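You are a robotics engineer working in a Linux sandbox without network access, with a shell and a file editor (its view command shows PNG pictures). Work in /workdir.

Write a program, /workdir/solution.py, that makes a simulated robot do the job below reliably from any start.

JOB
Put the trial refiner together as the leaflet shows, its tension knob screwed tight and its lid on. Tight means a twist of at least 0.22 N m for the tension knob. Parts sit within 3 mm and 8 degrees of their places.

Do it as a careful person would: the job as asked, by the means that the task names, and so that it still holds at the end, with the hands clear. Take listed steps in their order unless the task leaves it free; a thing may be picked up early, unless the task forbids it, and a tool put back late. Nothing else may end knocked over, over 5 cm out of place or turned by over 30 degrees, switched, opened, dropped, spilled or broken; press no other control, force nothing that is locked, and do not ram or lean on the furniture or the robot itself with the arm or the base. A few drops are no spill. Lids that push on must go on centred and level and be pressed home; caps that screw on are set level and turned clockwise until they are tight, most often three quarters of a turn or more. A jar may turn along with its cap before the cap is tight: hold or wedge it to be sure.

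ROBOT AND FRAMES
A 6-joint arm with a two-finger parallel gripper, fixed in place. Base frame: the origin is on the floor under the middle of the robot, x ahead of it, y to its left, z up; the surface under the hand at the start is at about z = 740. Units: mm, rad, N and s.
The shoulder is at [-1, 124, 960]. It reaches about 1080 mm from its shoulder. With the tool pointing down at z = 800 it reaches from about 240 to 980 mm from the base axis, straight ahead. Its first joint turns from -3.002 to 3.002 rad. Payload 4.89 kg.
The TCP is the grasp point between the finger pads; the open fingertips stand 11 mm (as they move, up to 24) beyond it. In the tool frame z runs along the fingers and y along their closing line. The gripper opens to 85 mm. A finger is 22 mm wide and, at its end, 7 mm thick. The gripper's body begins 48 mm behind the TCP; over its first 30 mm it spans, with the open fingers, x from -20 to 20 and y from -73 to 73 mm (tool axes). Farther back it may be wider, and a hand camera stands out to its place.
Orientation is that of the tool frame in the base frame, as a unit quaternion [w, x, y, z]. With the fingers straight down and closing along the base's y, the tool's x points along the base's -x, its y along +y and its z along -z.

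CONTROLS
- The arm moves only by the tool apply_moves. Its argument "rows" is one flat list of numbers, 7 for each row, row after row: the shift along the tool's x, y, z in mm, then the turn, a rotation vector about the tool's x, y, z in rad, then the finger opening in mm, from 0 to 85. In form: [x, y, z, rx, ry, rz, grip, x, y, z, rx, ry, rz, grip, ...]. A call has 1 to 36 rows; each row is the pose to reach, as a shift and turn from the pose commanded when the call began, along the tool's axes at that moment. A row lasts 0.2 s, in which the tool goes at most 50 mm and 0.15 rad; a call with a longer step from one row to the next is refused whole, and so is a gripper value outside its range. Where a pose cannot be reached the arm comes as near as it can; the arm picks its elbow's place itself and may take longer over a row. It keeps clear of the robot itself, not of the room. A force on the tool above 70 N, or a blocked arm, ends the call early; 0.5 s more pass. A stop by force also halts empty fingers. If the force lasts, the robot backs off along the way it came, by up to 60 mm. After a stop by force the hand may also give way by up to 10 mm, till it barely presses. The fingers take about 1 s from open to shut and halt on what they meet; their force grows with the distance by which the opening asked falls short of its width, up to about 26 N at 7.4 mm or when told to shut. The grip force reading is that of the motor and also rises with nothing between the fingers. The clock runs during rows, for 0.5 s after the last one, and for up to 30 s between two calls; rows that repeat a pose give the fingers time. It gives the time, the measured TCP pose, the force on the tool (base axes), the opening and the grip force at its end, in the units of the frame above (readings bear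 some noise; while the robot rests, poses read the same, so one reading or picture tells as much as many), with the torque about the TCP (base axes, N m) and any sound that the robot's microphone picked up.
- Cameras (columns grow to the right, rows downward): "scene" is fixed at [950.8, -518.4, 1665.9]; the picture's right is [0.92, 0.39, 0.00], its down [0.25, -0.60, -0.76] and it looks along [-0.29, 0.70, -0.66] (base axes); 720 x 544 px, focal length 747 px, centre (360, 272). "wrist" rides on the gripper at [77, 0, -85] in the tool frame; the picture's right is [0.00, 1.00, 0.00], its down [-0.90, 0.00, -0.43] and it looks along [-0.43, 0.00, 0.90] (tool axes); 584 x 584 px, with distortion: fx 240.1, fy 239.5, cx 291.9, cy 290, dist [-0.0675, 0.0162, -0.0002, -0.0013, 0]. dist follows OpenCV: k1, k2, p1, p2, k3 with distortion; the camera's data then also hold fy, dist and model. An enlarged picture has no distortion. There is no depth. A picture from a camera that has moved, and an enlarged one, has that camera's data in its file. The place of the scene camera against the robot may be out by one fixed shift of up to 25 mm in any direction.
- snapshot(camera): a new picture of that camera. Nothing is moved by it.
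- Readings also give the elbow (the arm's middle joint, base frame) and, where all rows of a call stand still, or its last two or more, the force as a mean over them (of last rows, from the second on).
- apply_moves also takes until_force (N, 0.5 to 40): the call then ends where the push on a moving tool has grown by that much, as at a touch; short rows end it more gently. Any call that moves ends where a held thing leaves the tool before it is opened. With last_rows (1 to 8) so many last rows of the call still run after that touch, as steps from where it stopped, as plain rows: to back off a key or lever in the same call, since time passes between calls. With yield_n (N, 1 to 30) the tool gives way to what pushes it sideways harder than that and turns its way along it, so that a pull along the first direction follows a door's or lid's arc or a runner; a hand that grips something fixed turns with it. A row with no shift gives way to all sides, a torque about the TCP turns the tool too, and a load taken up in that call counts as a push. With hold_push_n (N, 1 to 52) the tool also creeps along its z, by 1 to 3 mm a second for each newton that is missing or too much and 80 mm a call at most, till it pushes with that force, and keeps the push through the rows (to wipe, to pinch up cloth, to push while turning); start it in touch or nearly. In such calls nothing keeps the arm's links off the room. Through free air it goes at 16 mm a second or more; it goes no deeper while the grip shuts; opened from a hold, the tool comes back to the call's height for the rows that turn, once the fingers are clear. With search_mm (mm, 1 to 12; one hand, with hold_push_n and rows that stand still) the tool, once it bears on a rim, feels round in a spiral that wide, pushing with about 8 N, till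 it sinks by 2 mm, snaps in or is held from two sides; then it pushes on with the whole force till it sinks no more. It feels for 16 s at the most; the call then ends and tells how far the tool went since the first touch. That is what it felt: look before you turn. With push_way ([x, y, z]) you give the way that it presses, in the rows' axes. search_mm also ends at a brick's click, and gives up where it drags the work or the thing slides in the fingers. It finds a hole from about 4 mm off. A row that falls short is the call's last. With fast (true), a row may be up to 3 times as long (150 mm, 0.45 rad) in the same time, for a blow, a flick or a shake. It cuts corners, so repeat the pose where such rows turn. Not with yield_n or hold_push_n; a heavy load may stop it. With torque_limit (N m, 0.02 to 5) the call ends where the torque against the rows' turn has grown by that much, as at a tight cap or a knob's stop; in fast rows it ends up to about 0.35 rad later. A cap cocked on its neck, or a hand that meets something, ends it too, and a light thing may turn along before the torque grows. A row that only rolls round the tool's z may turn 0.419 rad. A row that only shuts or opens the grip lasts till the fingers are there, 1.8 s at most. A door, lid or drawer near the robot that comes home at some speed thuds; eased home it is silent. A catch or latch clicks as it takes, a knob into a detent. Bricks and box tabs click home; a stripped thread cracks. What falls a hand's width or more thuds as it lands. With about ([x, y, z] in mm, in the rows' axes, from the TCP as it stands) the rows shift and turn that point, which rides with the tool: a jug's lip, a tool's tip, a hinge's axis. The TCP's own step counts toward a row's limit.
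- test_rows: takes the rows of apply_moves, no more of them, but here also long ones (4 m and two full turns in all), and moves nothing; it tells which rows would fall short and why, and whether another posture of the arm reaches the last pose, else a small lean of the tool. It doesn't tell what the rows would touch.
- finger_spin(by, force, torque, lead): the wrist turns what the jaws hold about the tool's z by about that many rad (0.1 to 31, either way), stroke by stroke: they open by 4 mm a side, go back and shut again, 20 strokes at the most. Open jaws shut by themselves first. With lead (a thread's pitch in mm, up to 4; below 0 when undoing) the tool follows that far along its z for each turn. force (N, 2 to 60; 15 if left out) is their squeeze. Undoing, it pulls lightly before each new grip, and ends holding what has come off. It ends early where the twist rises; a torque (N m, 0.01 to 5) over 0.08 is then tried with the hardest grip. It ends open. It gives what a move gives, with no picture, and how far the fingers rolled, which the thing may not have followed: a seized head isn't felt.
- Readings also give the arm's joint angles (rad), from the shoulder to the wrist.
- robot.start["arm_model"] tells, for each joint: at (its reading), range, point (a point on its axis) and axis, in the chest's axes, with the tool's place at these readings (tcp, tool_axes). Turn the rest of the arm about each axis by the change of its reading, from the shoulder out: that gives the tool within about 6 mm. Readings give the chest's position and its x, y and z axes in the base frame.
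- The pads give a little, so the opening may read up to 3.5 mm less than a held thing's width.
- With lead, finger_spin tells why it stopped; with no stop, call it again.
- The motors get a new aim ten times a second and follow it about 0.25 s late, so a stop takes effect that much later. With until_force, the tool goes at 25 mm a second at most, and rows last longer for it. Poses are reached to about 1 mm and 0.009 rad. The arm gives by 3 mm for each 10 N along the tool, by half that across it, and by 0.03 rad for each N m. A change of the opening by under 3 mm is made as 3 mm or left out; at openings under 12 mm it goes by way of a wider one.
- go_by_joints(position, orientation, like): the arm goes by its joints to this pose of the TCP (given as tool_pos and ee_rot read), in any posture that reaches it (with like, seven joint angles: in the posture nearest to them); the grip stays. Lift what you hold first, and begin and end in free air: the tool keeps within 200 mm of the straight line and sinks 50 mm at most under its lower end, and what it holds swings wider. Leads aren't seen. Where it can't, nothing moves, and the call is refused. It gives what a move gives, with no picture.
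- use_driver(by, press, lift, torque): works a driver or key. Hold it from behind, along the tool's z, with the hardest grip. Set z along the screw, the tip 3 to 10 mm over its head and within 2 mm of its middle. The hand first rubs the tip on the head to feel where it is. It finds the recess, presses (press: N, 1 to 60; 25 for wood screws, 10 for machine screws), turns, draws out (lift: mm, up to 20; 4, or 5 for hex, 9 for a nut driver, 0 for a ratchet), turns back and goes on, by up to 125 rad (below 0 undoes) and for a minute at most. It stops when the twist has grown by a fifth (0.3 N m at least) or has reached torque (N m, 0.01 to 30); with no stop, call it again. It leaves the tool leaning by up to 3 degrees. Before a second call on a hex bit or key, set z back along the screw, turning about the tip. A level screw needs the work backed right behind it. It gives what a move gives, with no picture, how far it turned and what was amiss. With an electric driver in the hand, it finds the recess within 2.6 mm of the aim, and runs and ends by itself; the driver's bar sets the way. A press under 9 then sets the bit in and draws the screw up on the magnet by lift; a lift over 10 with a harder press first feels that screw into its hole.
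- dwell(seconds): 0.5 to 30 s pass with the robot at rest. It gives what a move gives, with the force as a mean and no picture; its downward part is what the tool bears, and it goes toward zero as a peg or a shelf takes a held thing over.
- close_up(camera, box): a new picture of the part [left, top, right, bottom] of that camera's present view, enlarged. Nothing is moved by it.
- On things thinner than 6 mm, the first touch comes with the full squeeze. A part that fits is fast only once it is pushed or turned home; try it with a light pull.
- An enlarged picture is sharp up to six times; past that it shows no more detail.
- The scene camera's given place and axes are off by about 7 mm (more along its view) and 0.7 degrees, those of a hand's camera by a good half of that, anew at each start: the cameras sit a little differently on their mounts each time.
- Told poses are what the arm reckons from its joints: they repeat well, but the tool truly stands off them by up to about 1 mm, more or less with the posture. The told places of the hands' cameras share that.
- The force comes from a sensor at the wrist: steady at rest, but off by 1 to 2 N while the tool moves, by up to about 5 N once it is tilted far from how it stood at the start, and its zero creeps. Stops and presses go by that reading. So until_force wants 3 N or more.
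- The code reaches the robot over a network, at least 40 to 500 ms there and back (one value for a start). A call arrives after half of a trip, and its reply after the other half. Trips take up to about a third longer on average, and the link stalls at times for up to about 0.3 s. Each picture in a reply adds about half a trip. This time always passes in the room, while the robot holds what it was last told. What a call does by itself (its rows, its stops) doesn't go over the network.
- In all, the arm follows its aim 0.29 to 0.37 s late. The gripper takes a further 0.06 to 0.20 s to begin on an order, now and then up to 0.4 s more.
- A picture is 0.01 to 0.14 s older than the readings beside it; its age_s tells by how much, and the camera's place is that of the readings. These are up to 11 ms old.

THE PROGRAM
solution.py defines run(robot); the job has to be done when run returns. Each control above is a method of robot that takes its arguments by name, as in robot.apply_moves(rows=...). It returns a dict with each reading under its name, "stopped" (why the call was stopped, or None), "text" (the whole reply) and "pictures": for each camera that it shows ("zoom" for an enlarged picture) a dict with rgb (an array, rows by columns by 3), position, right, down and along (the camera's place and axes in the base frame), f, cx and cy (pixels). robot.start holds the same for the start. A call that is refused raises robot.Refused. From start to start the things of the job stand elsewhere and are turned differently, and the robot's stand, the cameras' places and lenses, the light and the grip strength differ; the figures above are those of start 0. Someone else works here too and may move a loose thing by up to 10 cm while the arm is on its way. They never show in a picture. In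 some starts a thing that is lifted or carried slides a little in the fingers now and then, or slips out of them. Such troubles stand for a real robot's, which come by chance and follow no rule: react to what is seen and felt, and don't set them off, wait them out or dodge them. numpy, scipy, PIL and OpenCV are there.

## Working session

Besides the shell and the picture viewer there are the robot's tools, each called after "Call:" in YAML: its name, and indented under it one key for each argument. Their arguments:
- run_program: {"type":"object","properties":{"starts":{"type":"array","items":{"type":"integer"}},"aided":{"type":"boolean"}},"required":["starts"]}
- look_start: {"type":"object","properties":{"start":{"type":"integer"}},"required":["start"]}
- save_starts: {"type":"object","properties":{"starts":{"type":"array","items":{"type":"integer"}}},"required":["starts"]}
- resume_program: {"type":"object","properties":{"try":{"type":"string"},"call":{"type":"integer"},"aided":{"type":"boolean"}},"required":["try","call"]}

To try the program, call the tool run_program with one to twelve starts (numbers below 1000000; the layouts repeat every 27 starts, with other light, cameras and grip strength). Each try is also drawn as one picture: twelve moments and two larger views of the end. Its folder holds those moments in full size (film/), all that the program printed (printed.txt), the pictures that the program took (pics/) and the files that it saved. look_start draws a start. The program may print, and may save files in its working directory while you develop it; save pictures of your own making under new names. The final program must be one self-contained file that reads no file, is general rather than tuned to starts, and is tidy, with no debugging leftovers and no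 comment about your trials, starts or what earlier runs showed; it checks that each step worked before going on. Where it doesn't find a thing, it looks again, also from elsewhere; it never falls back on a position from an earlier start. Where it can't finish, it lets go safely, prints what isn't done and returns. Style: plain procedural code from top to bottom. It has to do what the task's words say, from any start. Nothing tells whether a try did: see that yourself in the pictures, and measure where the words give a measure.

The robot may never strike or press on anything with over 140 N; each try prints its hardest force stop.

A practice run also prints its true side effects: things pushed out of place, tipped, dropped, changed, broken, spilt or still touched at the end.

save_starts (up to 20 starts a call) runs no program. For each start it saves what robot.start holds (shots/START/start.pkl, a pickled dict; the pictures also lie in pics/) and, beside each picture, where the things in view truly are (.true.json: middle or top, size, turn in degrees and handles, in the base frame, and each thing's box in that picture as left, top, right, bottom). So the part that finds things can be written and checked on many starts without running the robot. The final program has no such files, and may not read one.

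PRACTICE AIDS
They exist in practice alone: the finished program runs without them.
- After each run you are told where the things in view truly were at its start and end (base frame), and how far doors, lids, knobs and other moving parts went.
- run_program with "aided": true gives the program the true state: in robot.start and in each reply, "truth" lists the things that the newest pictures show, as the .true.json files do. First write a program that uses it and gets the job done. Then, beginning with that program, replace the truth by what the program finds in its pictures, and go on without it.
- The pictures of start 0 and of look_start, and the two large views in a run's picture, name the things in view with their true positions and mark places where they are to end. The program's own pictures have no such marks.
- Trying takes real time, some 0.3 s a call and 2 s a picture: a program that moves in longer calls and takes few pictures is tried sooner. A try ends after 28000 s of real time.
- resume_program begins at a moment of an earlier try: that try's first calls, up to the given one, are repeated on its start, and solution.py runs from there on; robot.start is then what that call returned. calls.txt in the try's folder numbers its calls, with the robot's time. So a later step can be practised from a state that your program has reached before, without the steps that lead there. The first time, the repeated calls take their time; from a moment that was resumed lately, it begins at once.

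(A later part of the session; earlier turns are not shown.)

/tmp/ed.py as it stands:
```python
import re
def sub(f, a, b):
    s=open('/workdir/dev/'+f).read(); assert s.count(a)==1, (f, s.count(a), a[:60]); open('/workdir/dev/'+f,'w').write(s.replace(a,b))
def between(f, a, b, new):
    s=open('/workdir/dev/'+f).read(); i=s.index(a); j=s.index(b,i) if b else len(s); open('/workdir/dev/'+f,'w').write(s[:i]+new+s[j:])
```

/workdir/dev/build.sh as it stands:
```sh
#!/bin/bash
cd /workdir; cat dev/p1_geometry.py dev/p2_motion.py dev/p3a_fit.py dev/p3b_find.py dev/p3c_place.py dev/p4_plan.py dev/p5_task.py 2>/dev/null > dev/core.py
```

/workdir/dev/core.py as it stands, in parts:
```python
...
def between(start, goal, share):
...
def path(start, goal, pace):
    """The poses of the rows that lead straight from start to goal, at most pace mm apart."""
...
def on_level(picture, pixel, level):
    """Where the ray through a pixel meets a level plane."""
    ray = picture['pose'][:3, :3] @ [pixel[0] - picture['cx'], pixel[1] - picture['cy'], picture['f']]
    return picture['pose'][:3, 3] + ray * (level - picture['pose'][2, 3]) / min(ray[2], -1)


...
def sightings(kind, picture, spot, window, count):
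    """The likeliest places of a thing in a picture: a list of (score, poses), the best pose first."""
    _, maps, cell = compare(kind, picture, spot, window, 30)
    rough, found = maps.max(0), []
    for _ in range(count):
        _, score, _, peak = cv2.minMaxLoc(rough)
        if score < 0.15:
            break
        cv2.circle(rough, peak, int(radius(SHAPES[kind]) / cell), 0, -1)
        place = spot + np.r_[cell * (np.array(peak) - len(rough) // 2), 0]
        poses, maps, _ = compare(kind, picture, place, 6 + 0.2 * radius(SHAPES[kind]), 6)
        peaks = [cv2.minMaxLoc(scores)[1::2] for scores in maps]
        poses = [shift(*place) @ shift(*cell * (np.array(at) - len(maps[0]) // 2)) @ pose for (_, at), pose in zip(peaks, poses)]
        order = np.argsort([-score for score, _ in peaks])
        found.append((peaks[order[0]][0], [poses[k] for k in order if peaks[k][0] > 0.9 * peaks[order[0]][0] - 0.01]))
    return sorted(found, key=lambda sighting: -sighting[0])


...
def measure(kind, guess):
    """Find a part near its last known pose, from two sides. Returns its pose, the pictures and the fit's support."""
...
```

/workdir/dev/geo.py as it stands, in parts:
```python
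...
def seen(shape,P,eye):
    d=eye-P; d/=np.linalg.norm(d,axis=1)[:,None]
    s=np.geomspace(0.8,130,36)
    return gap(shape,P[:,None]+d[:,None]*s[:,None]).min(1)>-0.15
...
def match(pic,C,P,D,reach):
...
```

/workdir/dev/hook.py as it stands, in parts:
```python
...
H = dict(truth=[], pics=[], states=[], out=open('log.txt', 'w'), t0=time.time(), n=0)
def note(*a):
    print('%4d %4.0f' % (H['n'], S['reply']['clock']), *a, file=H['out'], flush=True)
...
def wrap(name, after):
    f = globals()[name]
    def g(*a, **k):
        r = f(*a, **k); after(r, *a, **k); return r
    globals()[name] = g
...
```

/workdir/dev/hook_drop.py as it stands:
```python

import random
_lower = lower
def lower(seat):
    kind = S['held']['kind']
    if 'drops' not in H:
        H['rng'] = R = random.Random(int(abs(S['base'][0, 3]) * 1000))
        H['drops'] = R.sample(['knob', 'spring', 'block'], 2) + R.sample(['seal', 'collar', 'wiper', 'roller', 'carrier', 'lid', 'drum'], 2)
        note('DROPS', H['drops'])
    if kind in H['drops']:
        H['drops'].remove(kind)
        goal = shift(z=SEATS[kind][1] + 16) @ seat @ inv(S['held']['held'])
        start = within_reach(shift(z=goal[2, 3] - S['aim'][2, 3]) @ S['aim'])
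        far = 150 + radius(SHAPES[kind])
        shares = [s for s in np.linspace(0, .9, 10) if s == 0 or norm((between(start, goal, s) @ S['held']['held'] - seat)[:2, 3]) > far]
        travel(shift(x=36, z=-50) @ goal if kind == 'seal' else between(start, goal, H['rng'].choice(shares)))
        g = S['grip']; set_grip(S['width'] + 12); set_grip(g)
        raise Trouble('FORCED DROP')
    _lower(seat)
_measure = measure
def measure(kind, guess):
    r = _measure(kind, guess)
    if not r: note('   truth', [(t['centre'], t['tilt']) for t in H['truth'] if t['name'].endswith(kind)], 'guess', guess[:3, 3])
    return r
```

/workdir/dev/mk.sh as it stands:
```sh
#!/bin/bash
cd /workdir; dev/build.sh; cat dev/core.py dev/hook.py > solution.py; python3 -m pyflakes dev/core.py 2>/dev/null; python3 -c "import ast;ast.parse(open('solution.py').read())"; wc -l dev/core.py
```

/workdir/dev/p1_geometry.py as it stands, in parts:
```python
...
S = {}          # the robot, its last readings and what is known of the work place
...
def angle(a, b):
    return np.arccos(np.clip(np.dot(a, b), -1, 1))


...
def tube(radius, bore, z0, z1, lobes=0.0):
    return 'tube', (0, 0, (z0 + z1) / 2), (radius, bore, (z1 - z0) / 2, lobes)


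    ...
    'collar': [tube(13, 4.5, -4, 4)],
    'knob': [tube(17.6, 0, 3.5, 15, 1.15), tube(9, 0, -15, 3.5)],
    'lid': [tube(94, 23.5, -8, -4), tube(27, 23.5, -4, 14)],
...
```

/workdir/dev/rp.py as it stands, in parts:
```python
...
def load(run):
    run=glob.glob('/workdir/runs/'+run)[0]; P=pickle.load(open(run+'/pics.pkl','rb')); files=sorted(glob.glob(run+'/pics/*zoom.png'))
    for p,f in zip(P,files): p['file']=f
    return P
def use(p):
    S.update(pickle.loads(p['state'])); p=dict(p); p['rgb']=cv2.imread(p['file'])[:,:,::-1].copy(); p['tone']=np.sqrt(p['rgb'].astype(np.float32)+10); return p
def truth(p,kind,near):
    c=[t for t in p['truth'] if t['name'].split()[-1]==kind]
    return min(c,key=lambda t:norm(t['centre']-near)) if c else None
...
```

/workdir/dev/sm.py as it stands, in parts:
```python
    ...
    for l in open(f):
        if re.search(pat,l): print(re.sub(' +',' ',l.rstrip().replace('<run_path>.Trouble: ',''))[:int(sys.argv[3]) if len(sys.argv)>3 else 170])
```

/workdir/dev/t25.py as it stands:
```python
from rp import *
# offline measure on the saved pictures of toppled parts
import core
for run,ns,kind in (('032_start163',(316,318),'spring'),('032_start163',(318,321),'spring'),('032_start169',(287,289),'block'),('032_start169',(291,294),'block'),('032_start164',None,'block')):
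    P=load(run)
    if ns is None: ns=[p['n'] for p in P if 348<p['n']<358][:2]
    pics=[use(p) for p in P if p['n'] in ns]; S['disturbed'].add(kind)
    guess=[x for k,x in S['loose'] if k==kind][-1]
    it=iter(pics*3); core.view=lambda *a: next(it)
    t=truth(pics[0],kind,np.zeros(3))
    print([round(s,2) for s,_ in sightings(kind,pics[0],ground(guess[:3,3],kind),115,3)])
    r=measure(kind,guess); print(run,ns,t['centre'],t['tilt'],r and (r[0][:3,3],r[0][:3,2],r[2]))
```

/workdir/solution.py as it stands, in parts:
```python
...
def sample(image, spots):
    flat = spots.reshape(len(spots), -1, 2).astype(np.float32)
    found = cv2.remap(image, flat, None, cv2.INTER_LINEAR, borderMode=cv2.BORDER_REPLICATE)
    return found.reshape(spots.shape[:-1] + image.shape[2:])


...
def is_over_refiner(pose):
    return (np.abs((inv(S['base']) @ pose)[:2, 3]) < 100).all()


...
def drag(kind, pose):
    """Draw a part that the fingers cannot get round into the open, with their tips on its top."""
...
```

View /tmp/m.png

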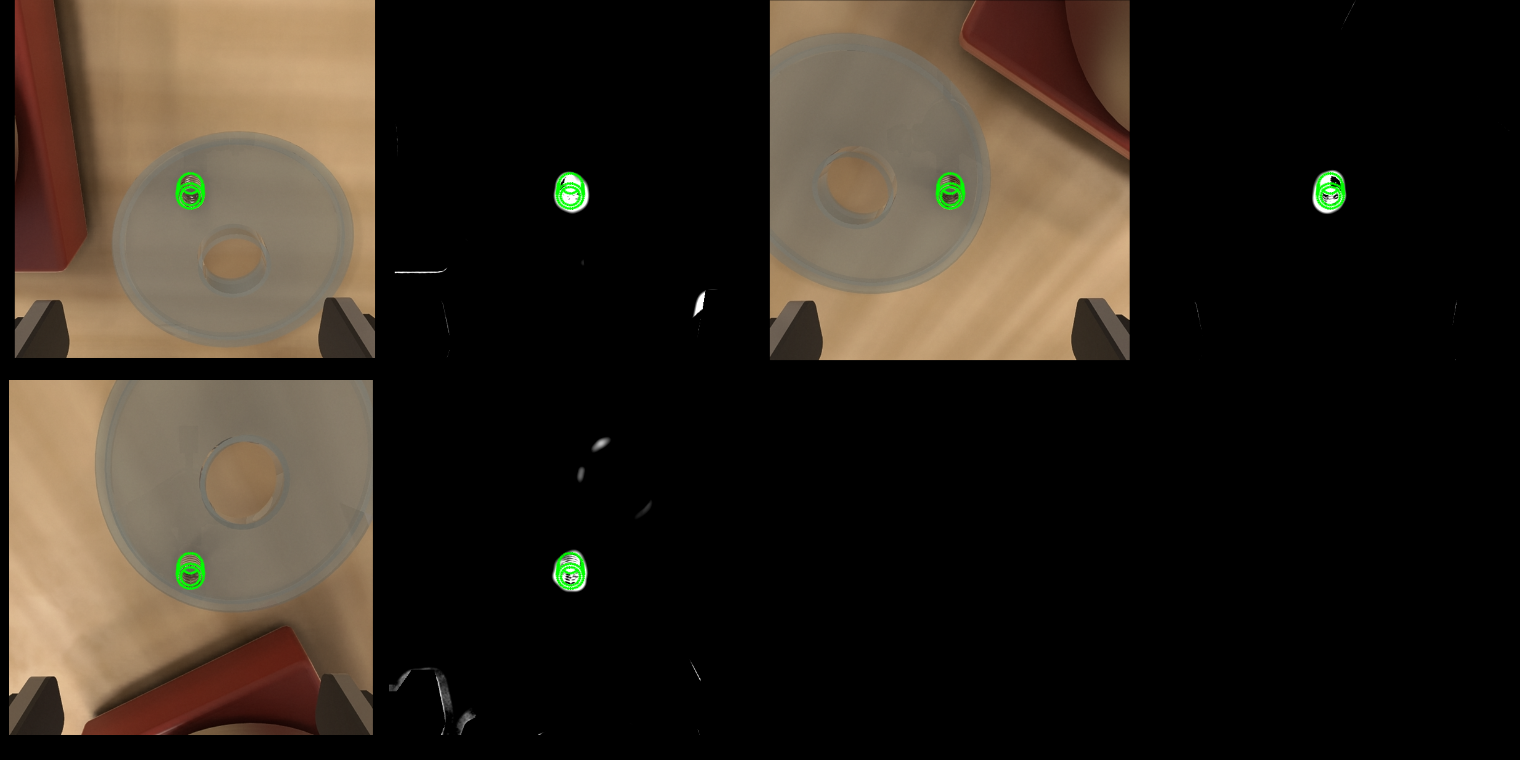

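```bash
cd /workdir; cat > /tmp/e2.py <<'E'
import sys; sys.path.insert(0,'/tmp')
from ed import *
between('p3b_find.py', "        order = np.argsort([-score for score, _ in peaks])", "    return sorted(found", '''        ranked = sorted(zip((score for score, _ in peaks), poses), key=lambda entry: -entry[0])
        best_of_each_way = [pose for k, (_, pose) in enumerate(ranked) if kind in S['disturbed']
                            and all(abs((pose - other)[2, 3]) + abs((pose - other)[2, 2]) > 0.1 for _, other in ranked[:k])]
        found.append((ranked[0][0], best_of_each_way + [pose for score, pose in ranked if score > 0.9 * ranked[0][0] - 0.01]))
''')
sub('p1_geometry.py', "tube(9, 0, -15, 3.5)]", "tube(9, 4, -15, 3.5)]")
E
python3 /tmp/e2.py; dev/mk.sh; cd dev; cat > t27.py <<'E'
from rp import *
import core,re,os
# replay measure() on saved pairs of pictures: t27.py RUNGLOB [all]
for run in sorted(glob.glob('/workdir/runs/'+sys.argv[1])):
    name=os.path.basename(run); P=load(name); seen=set()
    for l in open(run+'/log.txt'):
        m=re.match(r' *(\d+) +\d+ (\w+) measured ([\d.]+) err \[(.*?)\].*tilt (\d+)/(\d+)',l)
        if not m: continue
        n,kind=int(m[1]),m[2]; ps=[p for p in P if p['n']<=n and p['label']=='measure'][-2:]
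        st=pickle.loads(ps[0]['state'])
        if kind not in st['disturbed'] and len(sys.argv)<3: continue
        b=use(ps[1]); a=use(ps[0]); c=on_level(b,np.array(b['rgb'].shape[:2])/2,750)
        t=truth(b,kind,c)
        key=(kind,tuple(t['centre']))
        if key in seen: continue
        seen.add(key)
        ca=on_level(a,np.array(a['rgb'].shape[:2])/2,745)
        guess=min([x for k,x in S['loose'] if k==kind],key=lambda x:norm(x[:3,3]-ca))
        it=iter([a,b]*3); core.view=lambda *a: next(it); t0=time.time()
        r=measure(kind,guess)
        print(name[4:],n,kind,'was',m[3],np.array(m[4].split(),float),m[5]+'/'+m[6],'now',r and '%.2f %s %.0f'%(r[2],r[0][:3,3]-t['centre'],np.degrees(angle(r[0][:3,2],[0,0,1]))),'%.0fs'%(time.time()-t0),flush=True)
E
(timeout 570 python3 t27.py '032_start16*' > /tmp/o1 2>&1 &  timeout 570 python3 t27.py '032_start17*' > /tmp/o2 2>&1; wait); cat /tmp/o1 /tmp/o2 | cut -c1-130; python3 t25.py
```

```text
1405 dev/core.py
start163 113 carrier was 0.78 [ 1.5 -0.3 -0.5] 0/0 now 0.78 [ 1.5  -0.27 -0.55] 0 1s
start163 227 wiper was 0.78 [ 1.2  0.9 -0.4] 81/81 now 0.78 [ 1.21  0.95 -0.38] 81 1s
start163 251 wiper was 0.70 [ 1.2 -0.3 -0.4] 81/81 now 0.70 [ 1.2  -0.32 -0.38] 81 2s
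start163 342 spring was 0.63 [ 127.7 -145.6  -15.3] 89/0 now None 1s
start164 112 carrier was 0.76 [-0.9 -1.4  0.1] 0/0 now 0.76 [-0.94 -1.38  0.12] 0 1s
start164 167 roller was 0.67 [-0.  -0.7  0.1] 90/137 now 0.67 [-0.02 -0.68  0.08] 90 3s
start164 215 roller was 0.53 [ 0.2 -0.6  1.3] 89/105 now 0.53 [ 0.18 -0.65  1.35] 89 3s
start164 357 block was 0.38 [ 0.3 -3.5 -4.9] 0/90 now 0.89 [-0.07 -1.92  1.82] 90 1s
start164 405 block was 0.38 [ 0.1 -2.8 -4.9] 0/90 now 0.89 [-0.4  -1.5   1.48] 90 1s
start165 65 drum was 0.74 [ 1.3 -0.3  0.5] 0/0 now 0.74 [ 1.25 -0.34  0.51] 0 0s
start165 130 carrier was 0.86 [1.4 0.3 0.5] 0/0 now 0.86 [1.44 0.31 0.53] 0 1s
start165 319 spring was 0.60 [2.2 0.6 1.5] 90/90 now 0.60 [2.22 0.64 1.5 ] 90 1s
start165 386 knob was 0.69 [1.3 1.1 1. ] 90/90 now 0.69 [1.39 1.09 1.  ] 90 2s
start165 407 knob was 0.93 [1.5 0.4 0.5] 0/0 now 0.93 [1.5  0.44 0.51] 0 2s
start166 95 seal was 0.97 [ 0.8 -0.2 -0.9] 0/0 now 0.97 [ 0.8  -0.25 -0.91] 0 0s
start166 321 block was 0.86 [ 0.1 -0.1 -0.9] 0/0 now 0.86 [ 0.06 -0.14 -0.92] 0 1s
start167 59 drum was 0.63 [ 0.3 -0.8 -0.2] 0/0 now 0.63 [ 0.33 -0.84 -0.17] 0 0s
start167 99 seal was 0.95 [ 0.2 -0.5 -0.1] 0/0 now 0.95 [ 0.17 -0.5  -0.14] 0 0s
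start167 140 carrier was 0.81 [ 1.1 -0.2 -0.1] 0/0 now 0.81 [ 1.11 -0.25 -0.15] 0 1s
start167 241 wiper was 0.82 [0.7 0.2 0. ] 81/81 now 0.82 [0.65 0.18 0.04] 81 2s
start167 356 wiper was 0.95 [ 1. -1.  0.] 81/81 now 0.95 [ 1.   -0.97  0.03] 81 2s
start169 66 drum was 0.75 [-1.  -0.2 -0.7] 0/0 now 0.75 [-1.01 -0.18 -0.69] 0 0s
start169 134 carrier was 0.87 [-0.5  0.6 -0.7] 0/0 now 0.87 [-0.54  0.6  -0.71] 0 1s
start170 59 drum was 0.67 [-0.5 -0.8 -0.3] 0/0 now 0.67 [-0.48 -0.85 -0.27] 0 0s
start170 77 drum was 0.70 [-0.6 -1.  -0.3] 0/0 now 0.70 [-0.55 -1.02 -0.29] 0 0s
start170 117 seal was 0.89 [-0.9 -0.7 -0.3] 0/180 now 0.89 [-0.89 -0.73 -0.25] 0 0s
start170 282 wiper was 0.54 [-0.8 -0.3  1. ] 66/68 now 0.54 [-0.75 -0.26  1.01] 66 1s
start170 350 spring was 0.63 [-0.  -1.5 -0.3] 0/0 now 0.63 [-0.02 -1.49 -0.27] 0 1s
start170 415 knob was 0.49 [ 0.3 -1.6 -0.3] 180/180 now 0.51 [ 0.22 -1.61 -0.26] 180 2s
start171 59 drum was 0.60 [ 0.3  0.1 -0.7] 0/0 now 0.60 [ 0.34  0.12 -0.66] 0 0s
start171 279 block was 0.59 [ 0.   0.1 -0.7] 0/180 now 0.59 [ 0.03  0.11 -0.66] 0 2s
start171 348 collar was 0.84 [-0.3 -0.8 -0.7] 0/0 now 0.84 [-0.26 -0.85 -0.66] 0 0s
start171 408 knob was 0.51 [-0.6 -0.6 -0.7] 180/180 now 0.52 [-0.65 -0.61 -0.67] 180 2s
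start174 145 roller was 0.63 [ 0.5 -1.1 -1. ] 90/28 now 0.63 [ 0.53 -1.11 -0.99] 90 3s
start174 174 roller was 0.64 [-0.1 -0.5 -1. ] 90/0 now 0.64 [-0.12 -0.52 -0.98] 90 4s
start174 249 wiper was 0.70 [ 0.3 -1.  -0.8] 81/81 now 0.70 [ 0.25 -1.02 -0.77] 81 2s
start174 306 wiper was 0.70 [ 0.5  0.2 -0.8] 81/81 now 0.70 [ 0.54  0.25 -0.77] 81 1s
start174 351 block was 0.58 [ 0.1 -0.6 -1. ] 0/180 now 0.58 [ 0.11 -0.64 -0.97] 0 2s
start174 469 knob was 0.57 [ 1.4 -0.5 -1. ] 180/180 now 0.58 [ 1.42 -0.46 -0.97] 180 2s
start175 204 wiper was 0.80 [-0.3 -0.5 -0.8] 81/81 now 0.80 [-0.29 -0.47 -0.81] 81 2s
start175 252 wiper was 0.69 [ 0.4 -0.6 -0.8] 81/81 now 0.69 [ 0.41 -0.56 -0.82] 81 2s
start175 325 spring was 0.50 [-0.2 -0.8 -0. ] 90/90 now 0.50 [-0.25 -0.82 -0.02] 90 1s
start175 366 collar was 0.69 [-0.9 -1.1 -1. ] 0/0 now 0.69 [-0.9  -1.15 -1.01] 0 0s
start175 432 knob was 0.52 [-0.  -0.1 -1. ] 180/180 now 0.51 [-0.04 -0.15 -1.01] 180 2s
[0.68, 0.63, 0.52]
032_start163 (316, 318) [585.0, -326.0, 762.0] 0 (array([ 586.65, -325.51,  761.92]), array([-0., -0.,  1.]), np.float32(0.6042499))
[0.65, 0.53, 0.4]
032_start163 (318, 321) [585.0, -326.0, 762.0] 0 (array([ 586.37, -324.3 ,  761.92]), array([ 0., -0.,  1.]), np.float32(0.50503))
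[0.85, 0.56, 0.53]
032_start169 (287, 289) [680.0, -328.0, 752.0] 90 (array([ 679.31, -327.21,  751.31]), array([ 1.  , -0.02, -0.  ]), np.float32(1.030952))
[0.49, 0.3]
032_start169 (291, 294) [680.0, -328.0, 752.0] 90 (array([ 679.14, -327.12,  753.13]), array([ 1.  , -0.03,  0.01]), np.float32(0.9120629))
[0.59, 0.45, 0.32]
032_start164 [350, 352] [226.0, -538.0, 752.0] 90 (array([ 225.96, -539.82,  754.17]), array([ 0.38,  0.92, -0.02]), np.float32(0.7689061))
```

```bash
cd /workdir; cat >> dev/hook_drop.py <<'E'
_bring = bring
def bring(kind, pose, pictures, support):
    if 'drags' not in H:
        H['drags'] = random.Random(int(abs(S['base'][1, 3]) * 1000)).sample(['wiper', 'block', 'collar', 'seal', 'roller', 'spring', 'knob'], 2)
    if kind in H['drags'] and not is_over_refiner(pose):
        H['drags'].remove(kind); note('FORCED DRAG', kind); drag(kind, pose); return False
    return _bring(kind, pose, pictures, support)
E
cat >> dev/hook.py <<'E'
wrap('plan_drag', lambda r, k, *a: note('  drag plan', k, r and (r[0][:3, 2], r[1])))
E
dev/mk.sh; cat dev/hook_drop.py >> solution.py
```

```text
1405 dev/core.py
```

Call:
run_program:
  starts: [163,164,167,169,170,171,174,175]
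  aided: true

```text
start 163: the program ran to its end; ended at 1509 s after 547 calls; force stops 0; side effects: none; picture: runs/033_start163/film.png
truly, at the start (base frame, mm): trial refiner base middle [418.0, -414.0, 829.0], turned -44.0 degrees; refiner drum middle [517.0, -173.0, 778.0], turned -130.0 degrees; spindle seal middle [607.0, 38.0, 743.0], turned -89.0 degrees; stone carrier middle [174.0, -456.0, 749.0], turned -135.0 degrees; granite roller middle [393.0, -685.0, 770.0], turned 111.0 degrees; drum wiper middle [86.0, -633.0, 746.0], turned -44.0 degrees; granite roller middle [269.0, -825.0, 770.0], turned 171.0 degrees; drum wiper middle [56.0, -558.0, 746.0], turned 109.0 degrees; pressure block middle [60.0, -708.0, 747.0], turned 6.0 degrees; tension spring middle [752.0, -234.0, 753.0], turned -94.0 degrees; spring collar middle [94.0, -792.0, 744.0], turned 24.0 degrees; drum lid middle [647.0, -343.0, 754.0], turned -135.0 degrees; tension knob middle [789.0, -400.0, 755.0], turned 98.0 degrees
truly, at the end (base frame, mm): trial refiner base middle [418.0, -414.0, 829.0], turned -44.0 degrees; refiner drum middle [419.0, -413.0, 848.0], turned -159.0 degrees; spindle seal middle [418.0, -414.0, 835.0], turned -123.0 degrees; stone carrier middle [418.0, -414.0, 847.0], turned -45.0 degrees; granite roller middle [449.0, -445.0, 850.0], turned 134.0 degrees; drum wiper middle [459.0, -371.0, 848.0], turned -45.0 degrees; granite roller middle [386.0, -381.0, 850.0], turned 134.0 degrees; drum wiper middle [376.0, -457.0, 848.0], turned 135.0 degrees; pressure block middle [418.0, -414.0, 863.0], turned 135.0 degrees; tension spring middle [418.0, -414.0, 883.0], turned -126.0 degrees; spring collar middle [419.0,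 -414.0, 899.0], turned 71.0 degrees; drum lid middle [419.0, -414.0, 894.0], turned -150.0 degrees; tension knob middle [418.0, -414.0, 918.0], turned 19.0 degrees; leaflet middle [626.0, -671.0, 873.0], turned -137.0 degrees; draining board middle [262.0, -672.0, 752.0], turned -135.0 degrees
The wiper: FORCED DROP.
The wiper: it has turned in the fingers.
The block: FORCED DROP.
The knob: FORCED DROP.
The lid: FORCED DROP.
The refiner is put together; its knob bore a twist of 0.36 N m.

start 164: the program ran to its end; ended at 1461 s after 556 calls; force stops 0; side effects: none; picture: runs/033_start164/film.png
truly, at the start (base frame, mm): trial refiner base middle [552.0, -422.0, 829.0], turned -127.0 degrees; refiner drum middle [646.0, -179.0, 778.0], turned -134.0 degrees; spindle seal middle [744.0, -89.0, 743.0], turned 75.0 degrees; stone carrier middle [313.0, -518.0, 749.0], turned -129.0 degrees; granite roller middle [562.0, -654.0, 770.0], turned -69.0 degrees; drum wiper middle [158.0, -629.0, 746.0], turned -61.0 degrees; granite roller middle [460.0, -767.0, 770.0], turned -63.0 degrees; drum wiper middle [514.0, -845.0, 746.0], turned -94.0 degrees; pressure block middle [242.0, -841.0, 747.0], turned 17.0 degrees; tension spring middle [829.0, -69.0, 753.0], turned 79.0 degrees; spring collar middle [67.0, -629.0, 744.0], turned -64.0 degrees; drum lid middle [816.0, -346.0, 754.0], turned -135.0 degrees; tension knob middle [882.0, -222.0, 755.0], turned -104.0 degrees
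truly, at the end (base frame, mm): trial refiner base middle [552.0, -422.0, 829.0], turned -127.0 degrees; refiner drum middle [552.0, -422.0, 848.0], turned -170.0 degrees; spindle seal middle [552.0, -423.0, 835.0], turned -15.0 degrees; stone carrier middle [552.0, -423.0, 847.0], turned -127.0 degrees; granite roller middle [580.0, -386.0, 850.0], turned -128.0 degrees; drum wiper middle [505.0, -388.0, 848.0], turned -127.0 degrees; granite roller middle [525.0, -459.0, 850.0], turned -128.0 degrees; drum wiper middle [600.0, -459.0, 848.0], turned -127.0 degrees; pressure block middle [552.0, -422.0, 863.0], turned 54.0 degrees; tension spring middle [552.0, -422.0, 883.0], turned 41.0 degrees; spring collar middle [551.0, -422.0, 899.0], turned -11.0 degrees; drum lid middle [552.0, -423.0, 894.0], turned -156.0 degrees; tension knob middle [552.0, -422.0, 918.0], turned -128.0 degrees; draining board middle [403.0, -672.0, 752.0], turned -135.0 degrees; leaflet middle [767.0, -712.0, 873.0], turned -135.0 degrees
The seal: FORCED DROP.
The wiper: FORCED DROP.
The block: FORCED DROP.
The knob: FORCED DROP.
The refiner is put together; its knob bore a twist of 0.34 N m.

start 167: the program ran to its end; ended at 1373 s after 540 calls; force stops 0; side effects: none; picture: runs/033_start167/film.png
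truly, at the start (base frame, mm): trial refiner base middle [463.0, 533.0, 829.0], turned -48.0 degrees; refiner drum middle [241.0, 642.0, 778.0], turned -39.0 degrees; spindle seal middle [92.0, 846.0, 743.0], turned -70.0 degrees; stone carrier middle [543.0, 324.0, 749.0], turned -49.0 degrees; granite roller middle [660.0, 484.0, 778.0], turned -45.0 degrees; drum wiper middle [697.0, 245.0, 746.0], turned -167.0 degrees; granite roller middle [653.0, 608.0, 770.0], turned 155.0 degrees; drum wiper middle [676.0, 370.0, 749.0], turned 45.0 degrees; pressure block middle [787.0, 190.0, 747.0], turned -101.0 degrees; tension spring middle [57.0, 750.0, 753.0], turned 59.0 degrees; spring collar middle [602.0, 203.0, 744.0], turned -152.0 degrees; drum lid middle [412.0, 797.0, 754.0], turned -49.0 degrees; tension knob middle [201.0, 906.0, 755.0], turned 122.0 degrees
truly, at the end (base frame, mm): trial refiner base middle [463.0, 533.0, 829.0], turned -48.0 degrees; refiner drum middle [463.0, 533.0, 848.0], turned -71.0 degrees; spindle seal middle [463.0, 533.0, 835.0], turned -106.0 degrees; stone carrier middle [463.0, 534.0, 847.0], turned -48.0 degrees; granite roller middle [433.0, 569.0, 850.0], turned -48.0 degrees; drum wiper middle [420.0, 496.0, 848.0], turned 132.0 degrees; granite roller middle [493.0, 502.0, 850.0], turned 131.0 degrees; drum wiper middle [507.0, 573.0, 848.0], turned -48.0 degrees; pressure block middle [463.0, 532.0, 863.0], turned 132.0 degrees; tension spring middle [463.0, 533.0, 883.0], turned -27.0 degrees; spring collar middle [463.0, 533.0, 899.0], turned -115.0 degrees; drum lid middle [463.0, 533.0, 894.0], turned -64.0 degrees; tension knob middle [463.0, 533.0, 918.0], turned 7.0 degrees; draining board middle [743.0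, 403.0, 752.0], turned -45.0 degrees; leaflet middle [755.0, 792.0, 873.0], turned -38.0 degrees
The roller: FORCED DROP.
The wiper: it has turned in the fingers.
The spring: FORCED DROP.
The collar: it has slipped out of the fingers.
The knob: FORCED DROP.
The refiner is put together; its knob bore a twist of 0.38 N m.

start 169: the program ran to its end; ended at 1102 s after 445 calls; force stops 0; side effects: none; picture: runs/033_start169/film.png
truly, at the start (base frame, mm): trial refiner base middle [869.0, 7.0, 829.0], turned 95.0 degrees; refiner drum middle [657.0, 237.0, 778.0], turned 180.0 degrees; spindle seal middle [673.0, 395.0, 743.0], turned 56.0 degrees; stone carrier middle [656.0, -180.0, 749.0], turned 171.0 degrees; granite roller middle [1024.0, -450.0, 770.0], turned -148.0 degrees; drum wiper middle [961.0, -180.0, 746.0], turned -110.0 degrees; granite roller middle [1027.0, -332.0, 770.0], turned -84.0 degrees; drum wiper middle [586.0, -342.0, 746.0], turned 172.0 degrees; pressure block middle [657.0, -361.0, 747.0], turned -109.0 degrees; tension spring middle [759.0, 360.0, 753.0], turned 37.0 degrees; spring collar middle [814.0, -518.0, 744.0], turned -123.0 degrees; drum lid middle [893.0, 313.0, 754.0], turned 98.0 degrees; tension knob middle [643.0, 505.0, 755.0], turned -175.0 degrees
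truly, at the end (base frame, mm): trial refiner base middle [869.0, 7.0, 829.0], turned 95.0 degrees; refiner drum middle [868.0, 7.0, 848.0], turned 170.0 degrees; stone carrier middle [869.0, 7.0, 847.0], turned 95.0 degrees; granite roller middle [864.0, 50.0, 850.0], turned 95.0 degrees; drum wiper middle [812.0, 2.0, 848.0], turned -85.0 degrees; granite roller middle [874.0, -36.0, 850.0], turned -85.0 degrees; drum wiper middle [927.0, 12.0, 848.0], turned -85.0 degrees; pressure block middle [868.0, 7.0, 863.0], turned -85.0 degrees; tension spring middle [868.0, 7.0, 883.0], turned 12.0 degrees; spring collar middle [829.0, -492.0, 752.0], turned -31.0 degrees; drum lid middle [893.0, 313.0, 754.0], turned 98.0 degrees; draining board middle [860.0, -290.0, 752.0], turned -90.0 degrees
The block: it has slipped out of the fingers.
The collar: it has slipped out of the fingers.
Not done: collar, knob, lid; the collar could not be found or fitted.

start 170: the program ran to its end; ended at 1629 s after 594 calls; force stops 0; side effects: none; picture: runs/033_start170/film.png
truly, at the start (base frame, mm): trial refiner base middle [483.0, -384.0, 829.0], turned -45.0 degrees; refiner drum middle [554.0, -119.0, 778.0], turned -130.0 degrees; spindle seal middle [619.0, 55.0, 743.0], turned 144.0 degrees; stone carrier middle [226.0, -419.0, 749.0], turned -135.0 degrees; granite roller middle [107.0, -486.0, 770.0], turned 49.0 degrees; drum wiper middle [401.0, -686.0, 746.0], turned -156.0 degrees; granite roller middle [207.0, -745.0, 770.0], turned 39.0 degrees; drum wiper middle [234.0, -613.0, 752.0], turned -9.0 degrees; pressure block middle [148.0, -595.0, 747.0], turned -22.0 degrees; tension spring middle [707.0, -83.0, 753.0], turned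 -118.0 degrees; spring collar middle [76.0, -606.0, 744.0], turned 82.0 degrees; drum lid middle [689.0, -293.0, 754.0], turned 135.0 degrees; tension knob middle [894.0, -221.0, 755.0], turned 160.0 degrees; draining board middle [332.0, -601.0, 752.0], turned -135.0 degrees
truly, at the end (base frame, mm): trial refiner base middle [483.0, -384.0, 829.0], turned -45.0 degrees; refiner drum middle [483.0, -384.0, 848.0], turned -158.0 degrees; spindle seal middle [483.0, -385.0, 835.0], turned 99.0 degrees; stone carrier middle [482.0, -384.0, 847.0], turned -46.0 degrees; granite roller middle [513.0, -415.0, 850.0], turned -46.0 degrees; drum wiper middle [441.0, -425.0, 848.0], turned -46.0 degrees; granite roller middle [451.0, -353.0, 850.0], turned 134.0 degrees; drum wiper middle [524.0, -344.0, 848.0], turned -45.0 degrees; pressure block middle [484.0, -384.0, 862.0], turned -46.0 degrees; tension spring middle [483.0, -384.0, 882.0], turned 138.0 degrees; spring collar middle [483.0, -384.0, 899.0], turned 141.0 degrees; drum lid middle [482.0, -384.0, 894.0], turned 110.0 degrees; tension knob middle [483.0, -384.0, 918.0], turned 158.0 degrees; leaflet middle [705.0, -628.0, 873.0], turned -142.0 degrees; draining board middle [332.0, -601.0, 752.0], turned -135.0 degrees
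The drum: FORCED DROP.
The roller: FORCED DROP.
The roller: it has slipped out of the fingers.
The wiper: it has turned in the fingers.
The wiper: it has turned in the fingers.
The spring: FORCED DROP.
The collar: it has slipped out of the fingers.
The knob: FORCED DROP.
The refiner is put together; its knob bore a twist of 0.34 N m.

start 171: the program ran to its end; ended at 1528 s after 584 calls; force stops 0; side effects: none; picture: runs/033_start171/film.png
truly, at the start (base frame, mm): trial refiner base middle [516.0, 526.0, 829.0], turned -39.0 degrees; refiner drum middle [305.0, 628.0, 778.0], turned -134.0 degrees; spindle seal middle [277.0, 463.0, 743.0], turned 145.0 degrees; stone carrier middle [573.0, 241.0, 749.0], turned -109.0 degrees; granite roller middle [677.0, 609.0, 770.0], turned -158.0 degrees; drum wiper middle [838.0, 444.0, 746.0], turned -137.0 degrees; granite roller middle [767.0, 31.0, 770.0], turned 149.0 degrees; drum wiper middle [750.0, 535.0, 746.0], turned 153.0 degrees; pressure block middle [792.0, 143.0, 747.0], turned 2.0 degrees; tension spring middle [476.0, 698.0, 753.0], turned -11.0 degrees; spring collar middle [658.0, 367.0, 744.0], turned -40.0 degrees; drum lid middle [495.0, 881.0, 754.0], turned 57.0 degrees; tension knob middle [306.0, 909.0, 755.0], turned 12.0 degrees
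truly, at the end (base frame, mm): trial refiner base middle [516.0, 526.0, 829.0], turned -39.0 degrees; refiner drum middle [516.0, 526.0, 848.0], turned -143.0 degrees; spindle seal middle [516.0, 526.0, 835.0], turned 143.0 degrees; stone carrier middle [516.0, 526.0, 847.0], turned 141.0 degrees; granite roller middle [550.0, 498.0, 850.0], turned -41.0 degrees; drum wiper middle [553.0, 571.0, 848.0], turned 140.0 degrees; granite roller middle [482.0, 554.0, 850.0], turned 139.0 degrees; drum wiper middle [479.0, 480.0, 848.0], turned 141.0 degrees; pressure block middle [516.0, 526.0, 863.0], turned -40.0 degrees; tension spring middle [516.0, 525.0, 883.0], turned 41.0 degrees; spring collar middle [516.0, 525.0, 899.0], turned -18.0 degrees; drum lid middle [516.0, 526.0, 894.0], turned 51.0 degrees; tension knob middle [516.0, 526.0, 918.0], turned -162.0 degrees; leaflet middle [831.0, 702.0, 873.0], turned -47.0 degrees; draining board middle [778.0, 368.0, 752.0], turned -45.0 degrees
The carrier: FORCED DROP.
The block: FORCED DROP.
The knob: FORCED DROP.
The lid: FORCED DROP.
The refiner is put together; its knob bore a twist of 0.37 N m.

start 174: the program ran to its end; ended at 1672 s after 740 calls; force stops 0; side effects: none; picture: runs/033_start174/film.png
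truly, at the start (base frame, mm): trial refiner base middle [589.0, 490.0, 829.0], turned -54.0 degrees; refiner drum middle [362.0, 597.0, 778.0], turned -42.0 degrees; spindle seal middle [225.0, 859.0, 743.0], turned -26.0 degrees; stone carrier middle [671.0, 262.0, 749.0], turned -32.0 degrees; granite roller middle [846.0, 511.0, 770.0], turned 39.0 degrees; drum wiper middle [861.0, 292.0, 754.0], turned 150.0 degrees; granite roller middle [884.0, 177.0, 770.0], turned -155.0 degrees; drum wiper middle [895.0, 401.0, 754.0], turned -64.0 degrees; pressure block middle [790.0, 161.0, 747.0], turned 87.0 degrees; tension spring middle [369.0, 814.0, 753.0], turned 91.0 degrees; spring collar middle [838.0, 218.0, 744.0], turned 154.0 degrees; drum lid middle [529.0, 766.0, 754.0], turned -36.0 degrees; tension knob middle [267.0, 715.0, 755.0], turned 142.0 degrees
truly, at the end (base frame, mm): trial refiner base middle [589.0, 490.0, 829.0], turned -54.0 degrees; refiner drum middle [588.0, 490.0, 848.0], turned -64.0 degrees; spindle seal middle [589.0, 490.0, 835.0], turned -69.0 degrees; stone carrier middle [588.0, 490.0, 847.0], turned 126.0 degrees; granite roller middle [561.0, 526.0, 861.0], turned -53.0 degrees; drum wiper middle [861.0, 292.0, 754.0], turned 150.0 degrees; granite roller middle [614.0, 455.0, 860.0], turned 126.0 degrees; drum wiper middle [895.0, 401.0, 754.0], turned -64.0 degrees; pressure block middle [790.0, 161.0, 747.0], turned 87.0 degrees; tension spring middle [369.0, 814.0, 753.0], turned 91.0 degrees; spring collar middle [838.0, 218.0, 744.0], turned 154.0 degrees; drum lid middle [529.0, 766.0, 754.0], turned -36.0 degrees; tension knob middle [267.0, 715.0, 755.0], turned 142.0 degrees; draining board middle [849.0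, 368.0, 752.0], turned -45.0 degrees; leaflet middle [932.0, 683.0, 873.0], turned -43.0 degrees
The drum: it has slipped out of the fingers.
The carrier: it has slipped out of the fingers.
The roller: it has slipped out of the fingers.
The roller: it does not go down into its place.
Not done: roller, wiper, wiper, block, spring, collar, knob, lid; the roller could not be found or fitted.

start 175: the program ran to its end; ended at 1260 s after 368 calls; force stops 0; side effects: none; picture: runs/033_start175/film.png
truly, at the start (base frame, mm): trial refiner base middle [606.0, 523.0, 829.0], turned -48.0 degrees; refiner drum middle [340.0, 570.0, 778.0], turned -49.0 degrees; spindle seal middle [469.0, 421.0, 743.0], turned -102.0 degrees; stone carrier middle [709.0, 158.0, 749.0], turned -74.0 degrees; granite roller middle [789.0, 403.0, 778.0], turned -151.0 degrees; drum wiper middle [518.0, 353.0, 746.0], turned -97.0 degrees; granite roller middle [932.0, 380.0, 770.0], turned 97.0 degrees; drum wiper middle [685.0, 377.0, 754.0], turned -68.0 degrees; pressure block middle [992.0, 283.0, 747.0], turned 135.0 degrees; tension spring middle [348.0, 753.0, 753.0], turned -62.0 degrees; spring collar middle [827.0, 51.0, 744.0], turned 139.0 degrees; drum lid middle [484.0, 718.0, 754.0], turned -45.0 degrees; tension knob middle [153.0, 771.0, 755.0], turned 66.0 degrees
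truly, at the end (base frame, mm): trial refiner base middle [606.0, 523.0, 829.0], turned -48.0 degrees; refiner drum middle [606.0, 523.0, 848.0], turned -68.0 degrees; spindle seal middle [606.0, 523.0, 835.0], turned -104.0 degrees; stone carrier middle [606.0, 524.0, 847.0], turned -48.0 degrees; granite roller middle [575.0, 559.0, 850.0], turned 132.0 degrees; drum wiper middle [518.0, 353.0, 746.0], turned -97.0 degrees; granite roller middle [793.0, 495.0, 766.0], turned 82.0 degrees; drum wiper middle [685.0, 377.0, 754.0], turned -68.0 degrees; pressure block middle [992.0, 283.0, 747.0], turned 135.0 degrees; spring collar middle [827.0, 51.0, 744.0], turned 139.0 degrees; tension knob middle [153.0, 771.0, 755.0], turned 66.0 degrees; leaflet middle [826.0, 710.0, 873.0], turned -43.0 degrees; draining board middle [802.0, 327.0, 752.0], turned -44.0 degrees
The roller: FORCED DROP.
Not done: roller, wiper, wiper, block, spring, collar, knob, lid; the roller could not be found or fitted.
```

```bash
cd /workdir; f(){ sed 's/  */ /g; s/<run_path>.Trouble: //; s/stop apply_moves stopped in//' runs/033_start$1/log.txt | cut -c1-${3:-170} | awk -v a=$2 '$1>=a'; }; f 169 330; echo; f 175 200
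```

```text
 334 858 picked 16.3
 339 868 in hand [0. 0. 0.] [0. 0. 0.] err [-0.5 0.7 -1. ] dyaw -0 tilt 0/0
 341 870  row 24: guard [868.2, 7.4, 905.7] [0.3, 0.3, 0.8] 16.3
 341 877 lowered to -0.1
 348 891 seen spring 0.93 [0.1 0. 1.8] [-0.6 0.1 0. ] | seat err [ 0.1 0.7 -0.7] dyaw 0 tilt 0/0
 352 902 collar measured 0.98 err [-0.3 0.8 -0.7] dyaw 0 tilt 0/0 moved 0
 352 902 plan seats=1 cost 2.0 lean 12
 358 917 picked 25.2
 361 920  row 9: the held thing left the tool [810.7, -513.9, 964.4] [0.2, -1.0, -0.7] 0.0
 361 920 text heard: thud
 361 922 TROUBLE it has slipped out of the fingers
 376 958 collar measured None
 376 958 truth [([829.0, -492.0, 752.0], 90)] guess [ 814. -517.1 739.3]
 392 988 survey leaflet(1152,2) board(859,-289) lid(890,313) collar(826,-496) knob(641,504)
 400 1010 collar measured None
 400 1010 truth [([829.0, -492.0, 752.0], 90)] guess [ 826.9 -496.3 743.3]
 417 1039 survey leaflet(1152,2) board(859,-289) lid(893,312) collar(827,-495) knob(641,505)
 425 1061 collar measured None
 425 1061 truth [([829.0, -492.0, 752.0], 90)] guess [ 827.3 -495.7 743.3]
 442 1094 survey leaflet(1152,2) board(859,-289) lid(892,311) knob(642,503)
 442 1094 TROUBLE the collar could not be found or fitted
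 445 1102 end; real 1533 s, cpu 130 s

 205 546 roller measured 0.72 err [-0. 0.7 0.9] dyaw 37 tilt 21/71 moved 70
 205 546 plan None
 205 546 plan seats=0 cost 5.0 lean 27
 205 546 drag plan roller (array([ 0., 0., -1.]), array([ 49.5, -49.5, 0. ]))
 226 615 survey leaflet(824,709) board(802,327) lid(486,718) wiper(683,376) wiper(517,348) collar(826,51) roller(796,493) block(990,284) knob(153,770) spring(348,753)
 230 634 roller measured 0.73 err [-0. 0.4 0.2] dyaw -11 tilt 20/71 moved 4
 230 634 plan None
 230 634 plan seats=0 cost 5.2 lean 29
 230 634 drag plan roller (array([ 0., 0., -1.]), array([ 49.5, -49.5, 0. ]))
 239 685 roller measured 0.74 err [-0.1 0.7 0.8] dyaw -7 tilt 21/71 moved 70
 239 685 plan None
 239 685 plan seats=0 cost 5.0 lean 27
 239 685 drag plan roller (array([ 0., 0., -1.]), array([ 49.5, -49.5, 0. ]))
 248 737 roller measured 0.73 err [0.2 0.6 0.6] dyaw -29 tilt 21/71 moved 69
 248 737 plan None
 248 737 plan seats=0 cost 5.0 lean 27
 248 737 drag plan roller (array([ 0., 0., -1.]), array([ 49.5, -49.5, 0. ]))
 269 807 survey leaflet(824,709) board(802,327) lid(486,717) wiper(683,376) wiper(517,348) collar(826,50) roller(795,493) block(990,284) knob(152,771) spring(348,753)
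 273 827 roller measured 0.72 err [ 0.1 0.4 -0. ] dyaw -41 tilt 20/71 moved 3
 273 827 plan None
 273 827 plan seats=0 cost 5.2 lean 43
 273 827 drag plan roller (array([ 0., 0., -1.]), array([ 49.5, -49.5, 0. ]))
 282 878 roller measured 0.69 err [0.1 0.6 0.5] dyaw 38 tilt 20/71 moved 70
 282 878 plan None
 282 878 plan seats=0 cost 5.0 lean 27
 282 878 drag plan roller (array([ 0., 0., -1.]), array([ 49.5, -49.5, 0. ]))
 291 929 roller measured 0.69 err [0.3 0.6 0.9] dyaw -30 tilt 21/71 moved 69
 291 929 plan None
 291 929 plan seats=0 cost 5.3 lean 27
 291 929 drag plan roller (array([ 0., 0., -1.]), array([ 49.5, -49.5, 0. ]))
 312 999 survey leaflet(824,709) board(802,327) lid(487,717) wiper(683,376) wiper(518,349) collar(826,51) roller(795,494) block(991,282) knob(152,771) spring(348,753)
 317 1020 roller measured 0.72 err [0.2 0.4 0.5] dyaw -18 tilt 20/71 moved 2
 317 1020 plan None
 317 1020 plan seats=0 cost 4.9 lean 27
 317 1020 drag plan roller (array([ 0., 0., -1.]), array([ 49.5, -49.5, 0. ]))
 326 1071 roller measured 0.70 err [0.2 0.7 0.8] dyaw 11 tilt 21/71 moved 70
 326 1071 plan None
 326 1071 plan seats=0 cost 4.1 lean 43
 326 1071 drag plan roller (array([ 0., 0., -1.]), array([ 49.5, -49.5, 0. ]))
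 336 1123 roller measured 0.75 err [0. 0.7 1.1] dyaw 37 tilt 21/71 moved 70
 336 1123 plan None
 336 1123 plan seats=0 cost 5.1 lean 27
 336 1123 drag plan roller (array([ 0., 0., -1.]), array([ 49.5, -49.5, 0. ]))
 357 1193 survey leaflet(824,709) board(802,327) lid(486,716) wiper(683,376) wiper(518,349) collar(826,50) roller(795,494) block(990,284) knob(152,771) spring(348,753)
 361 1212 roller measured 0.70 err [-0. 0.3 0.5] dyaw -6 tilt 21/71 moved 2
 361 1212 plan None
 361 1212 plan seats=0 cost 5.0 lean 27
 361 1212 drag plan roller (array([ 0., 0., -1.]), array([ 49.5, -49.5, 0. ]))
 365 1254 TROUBLE the roller could not be found or fitted
 368 1260 end; real 2073 s, cpu 575 s
```

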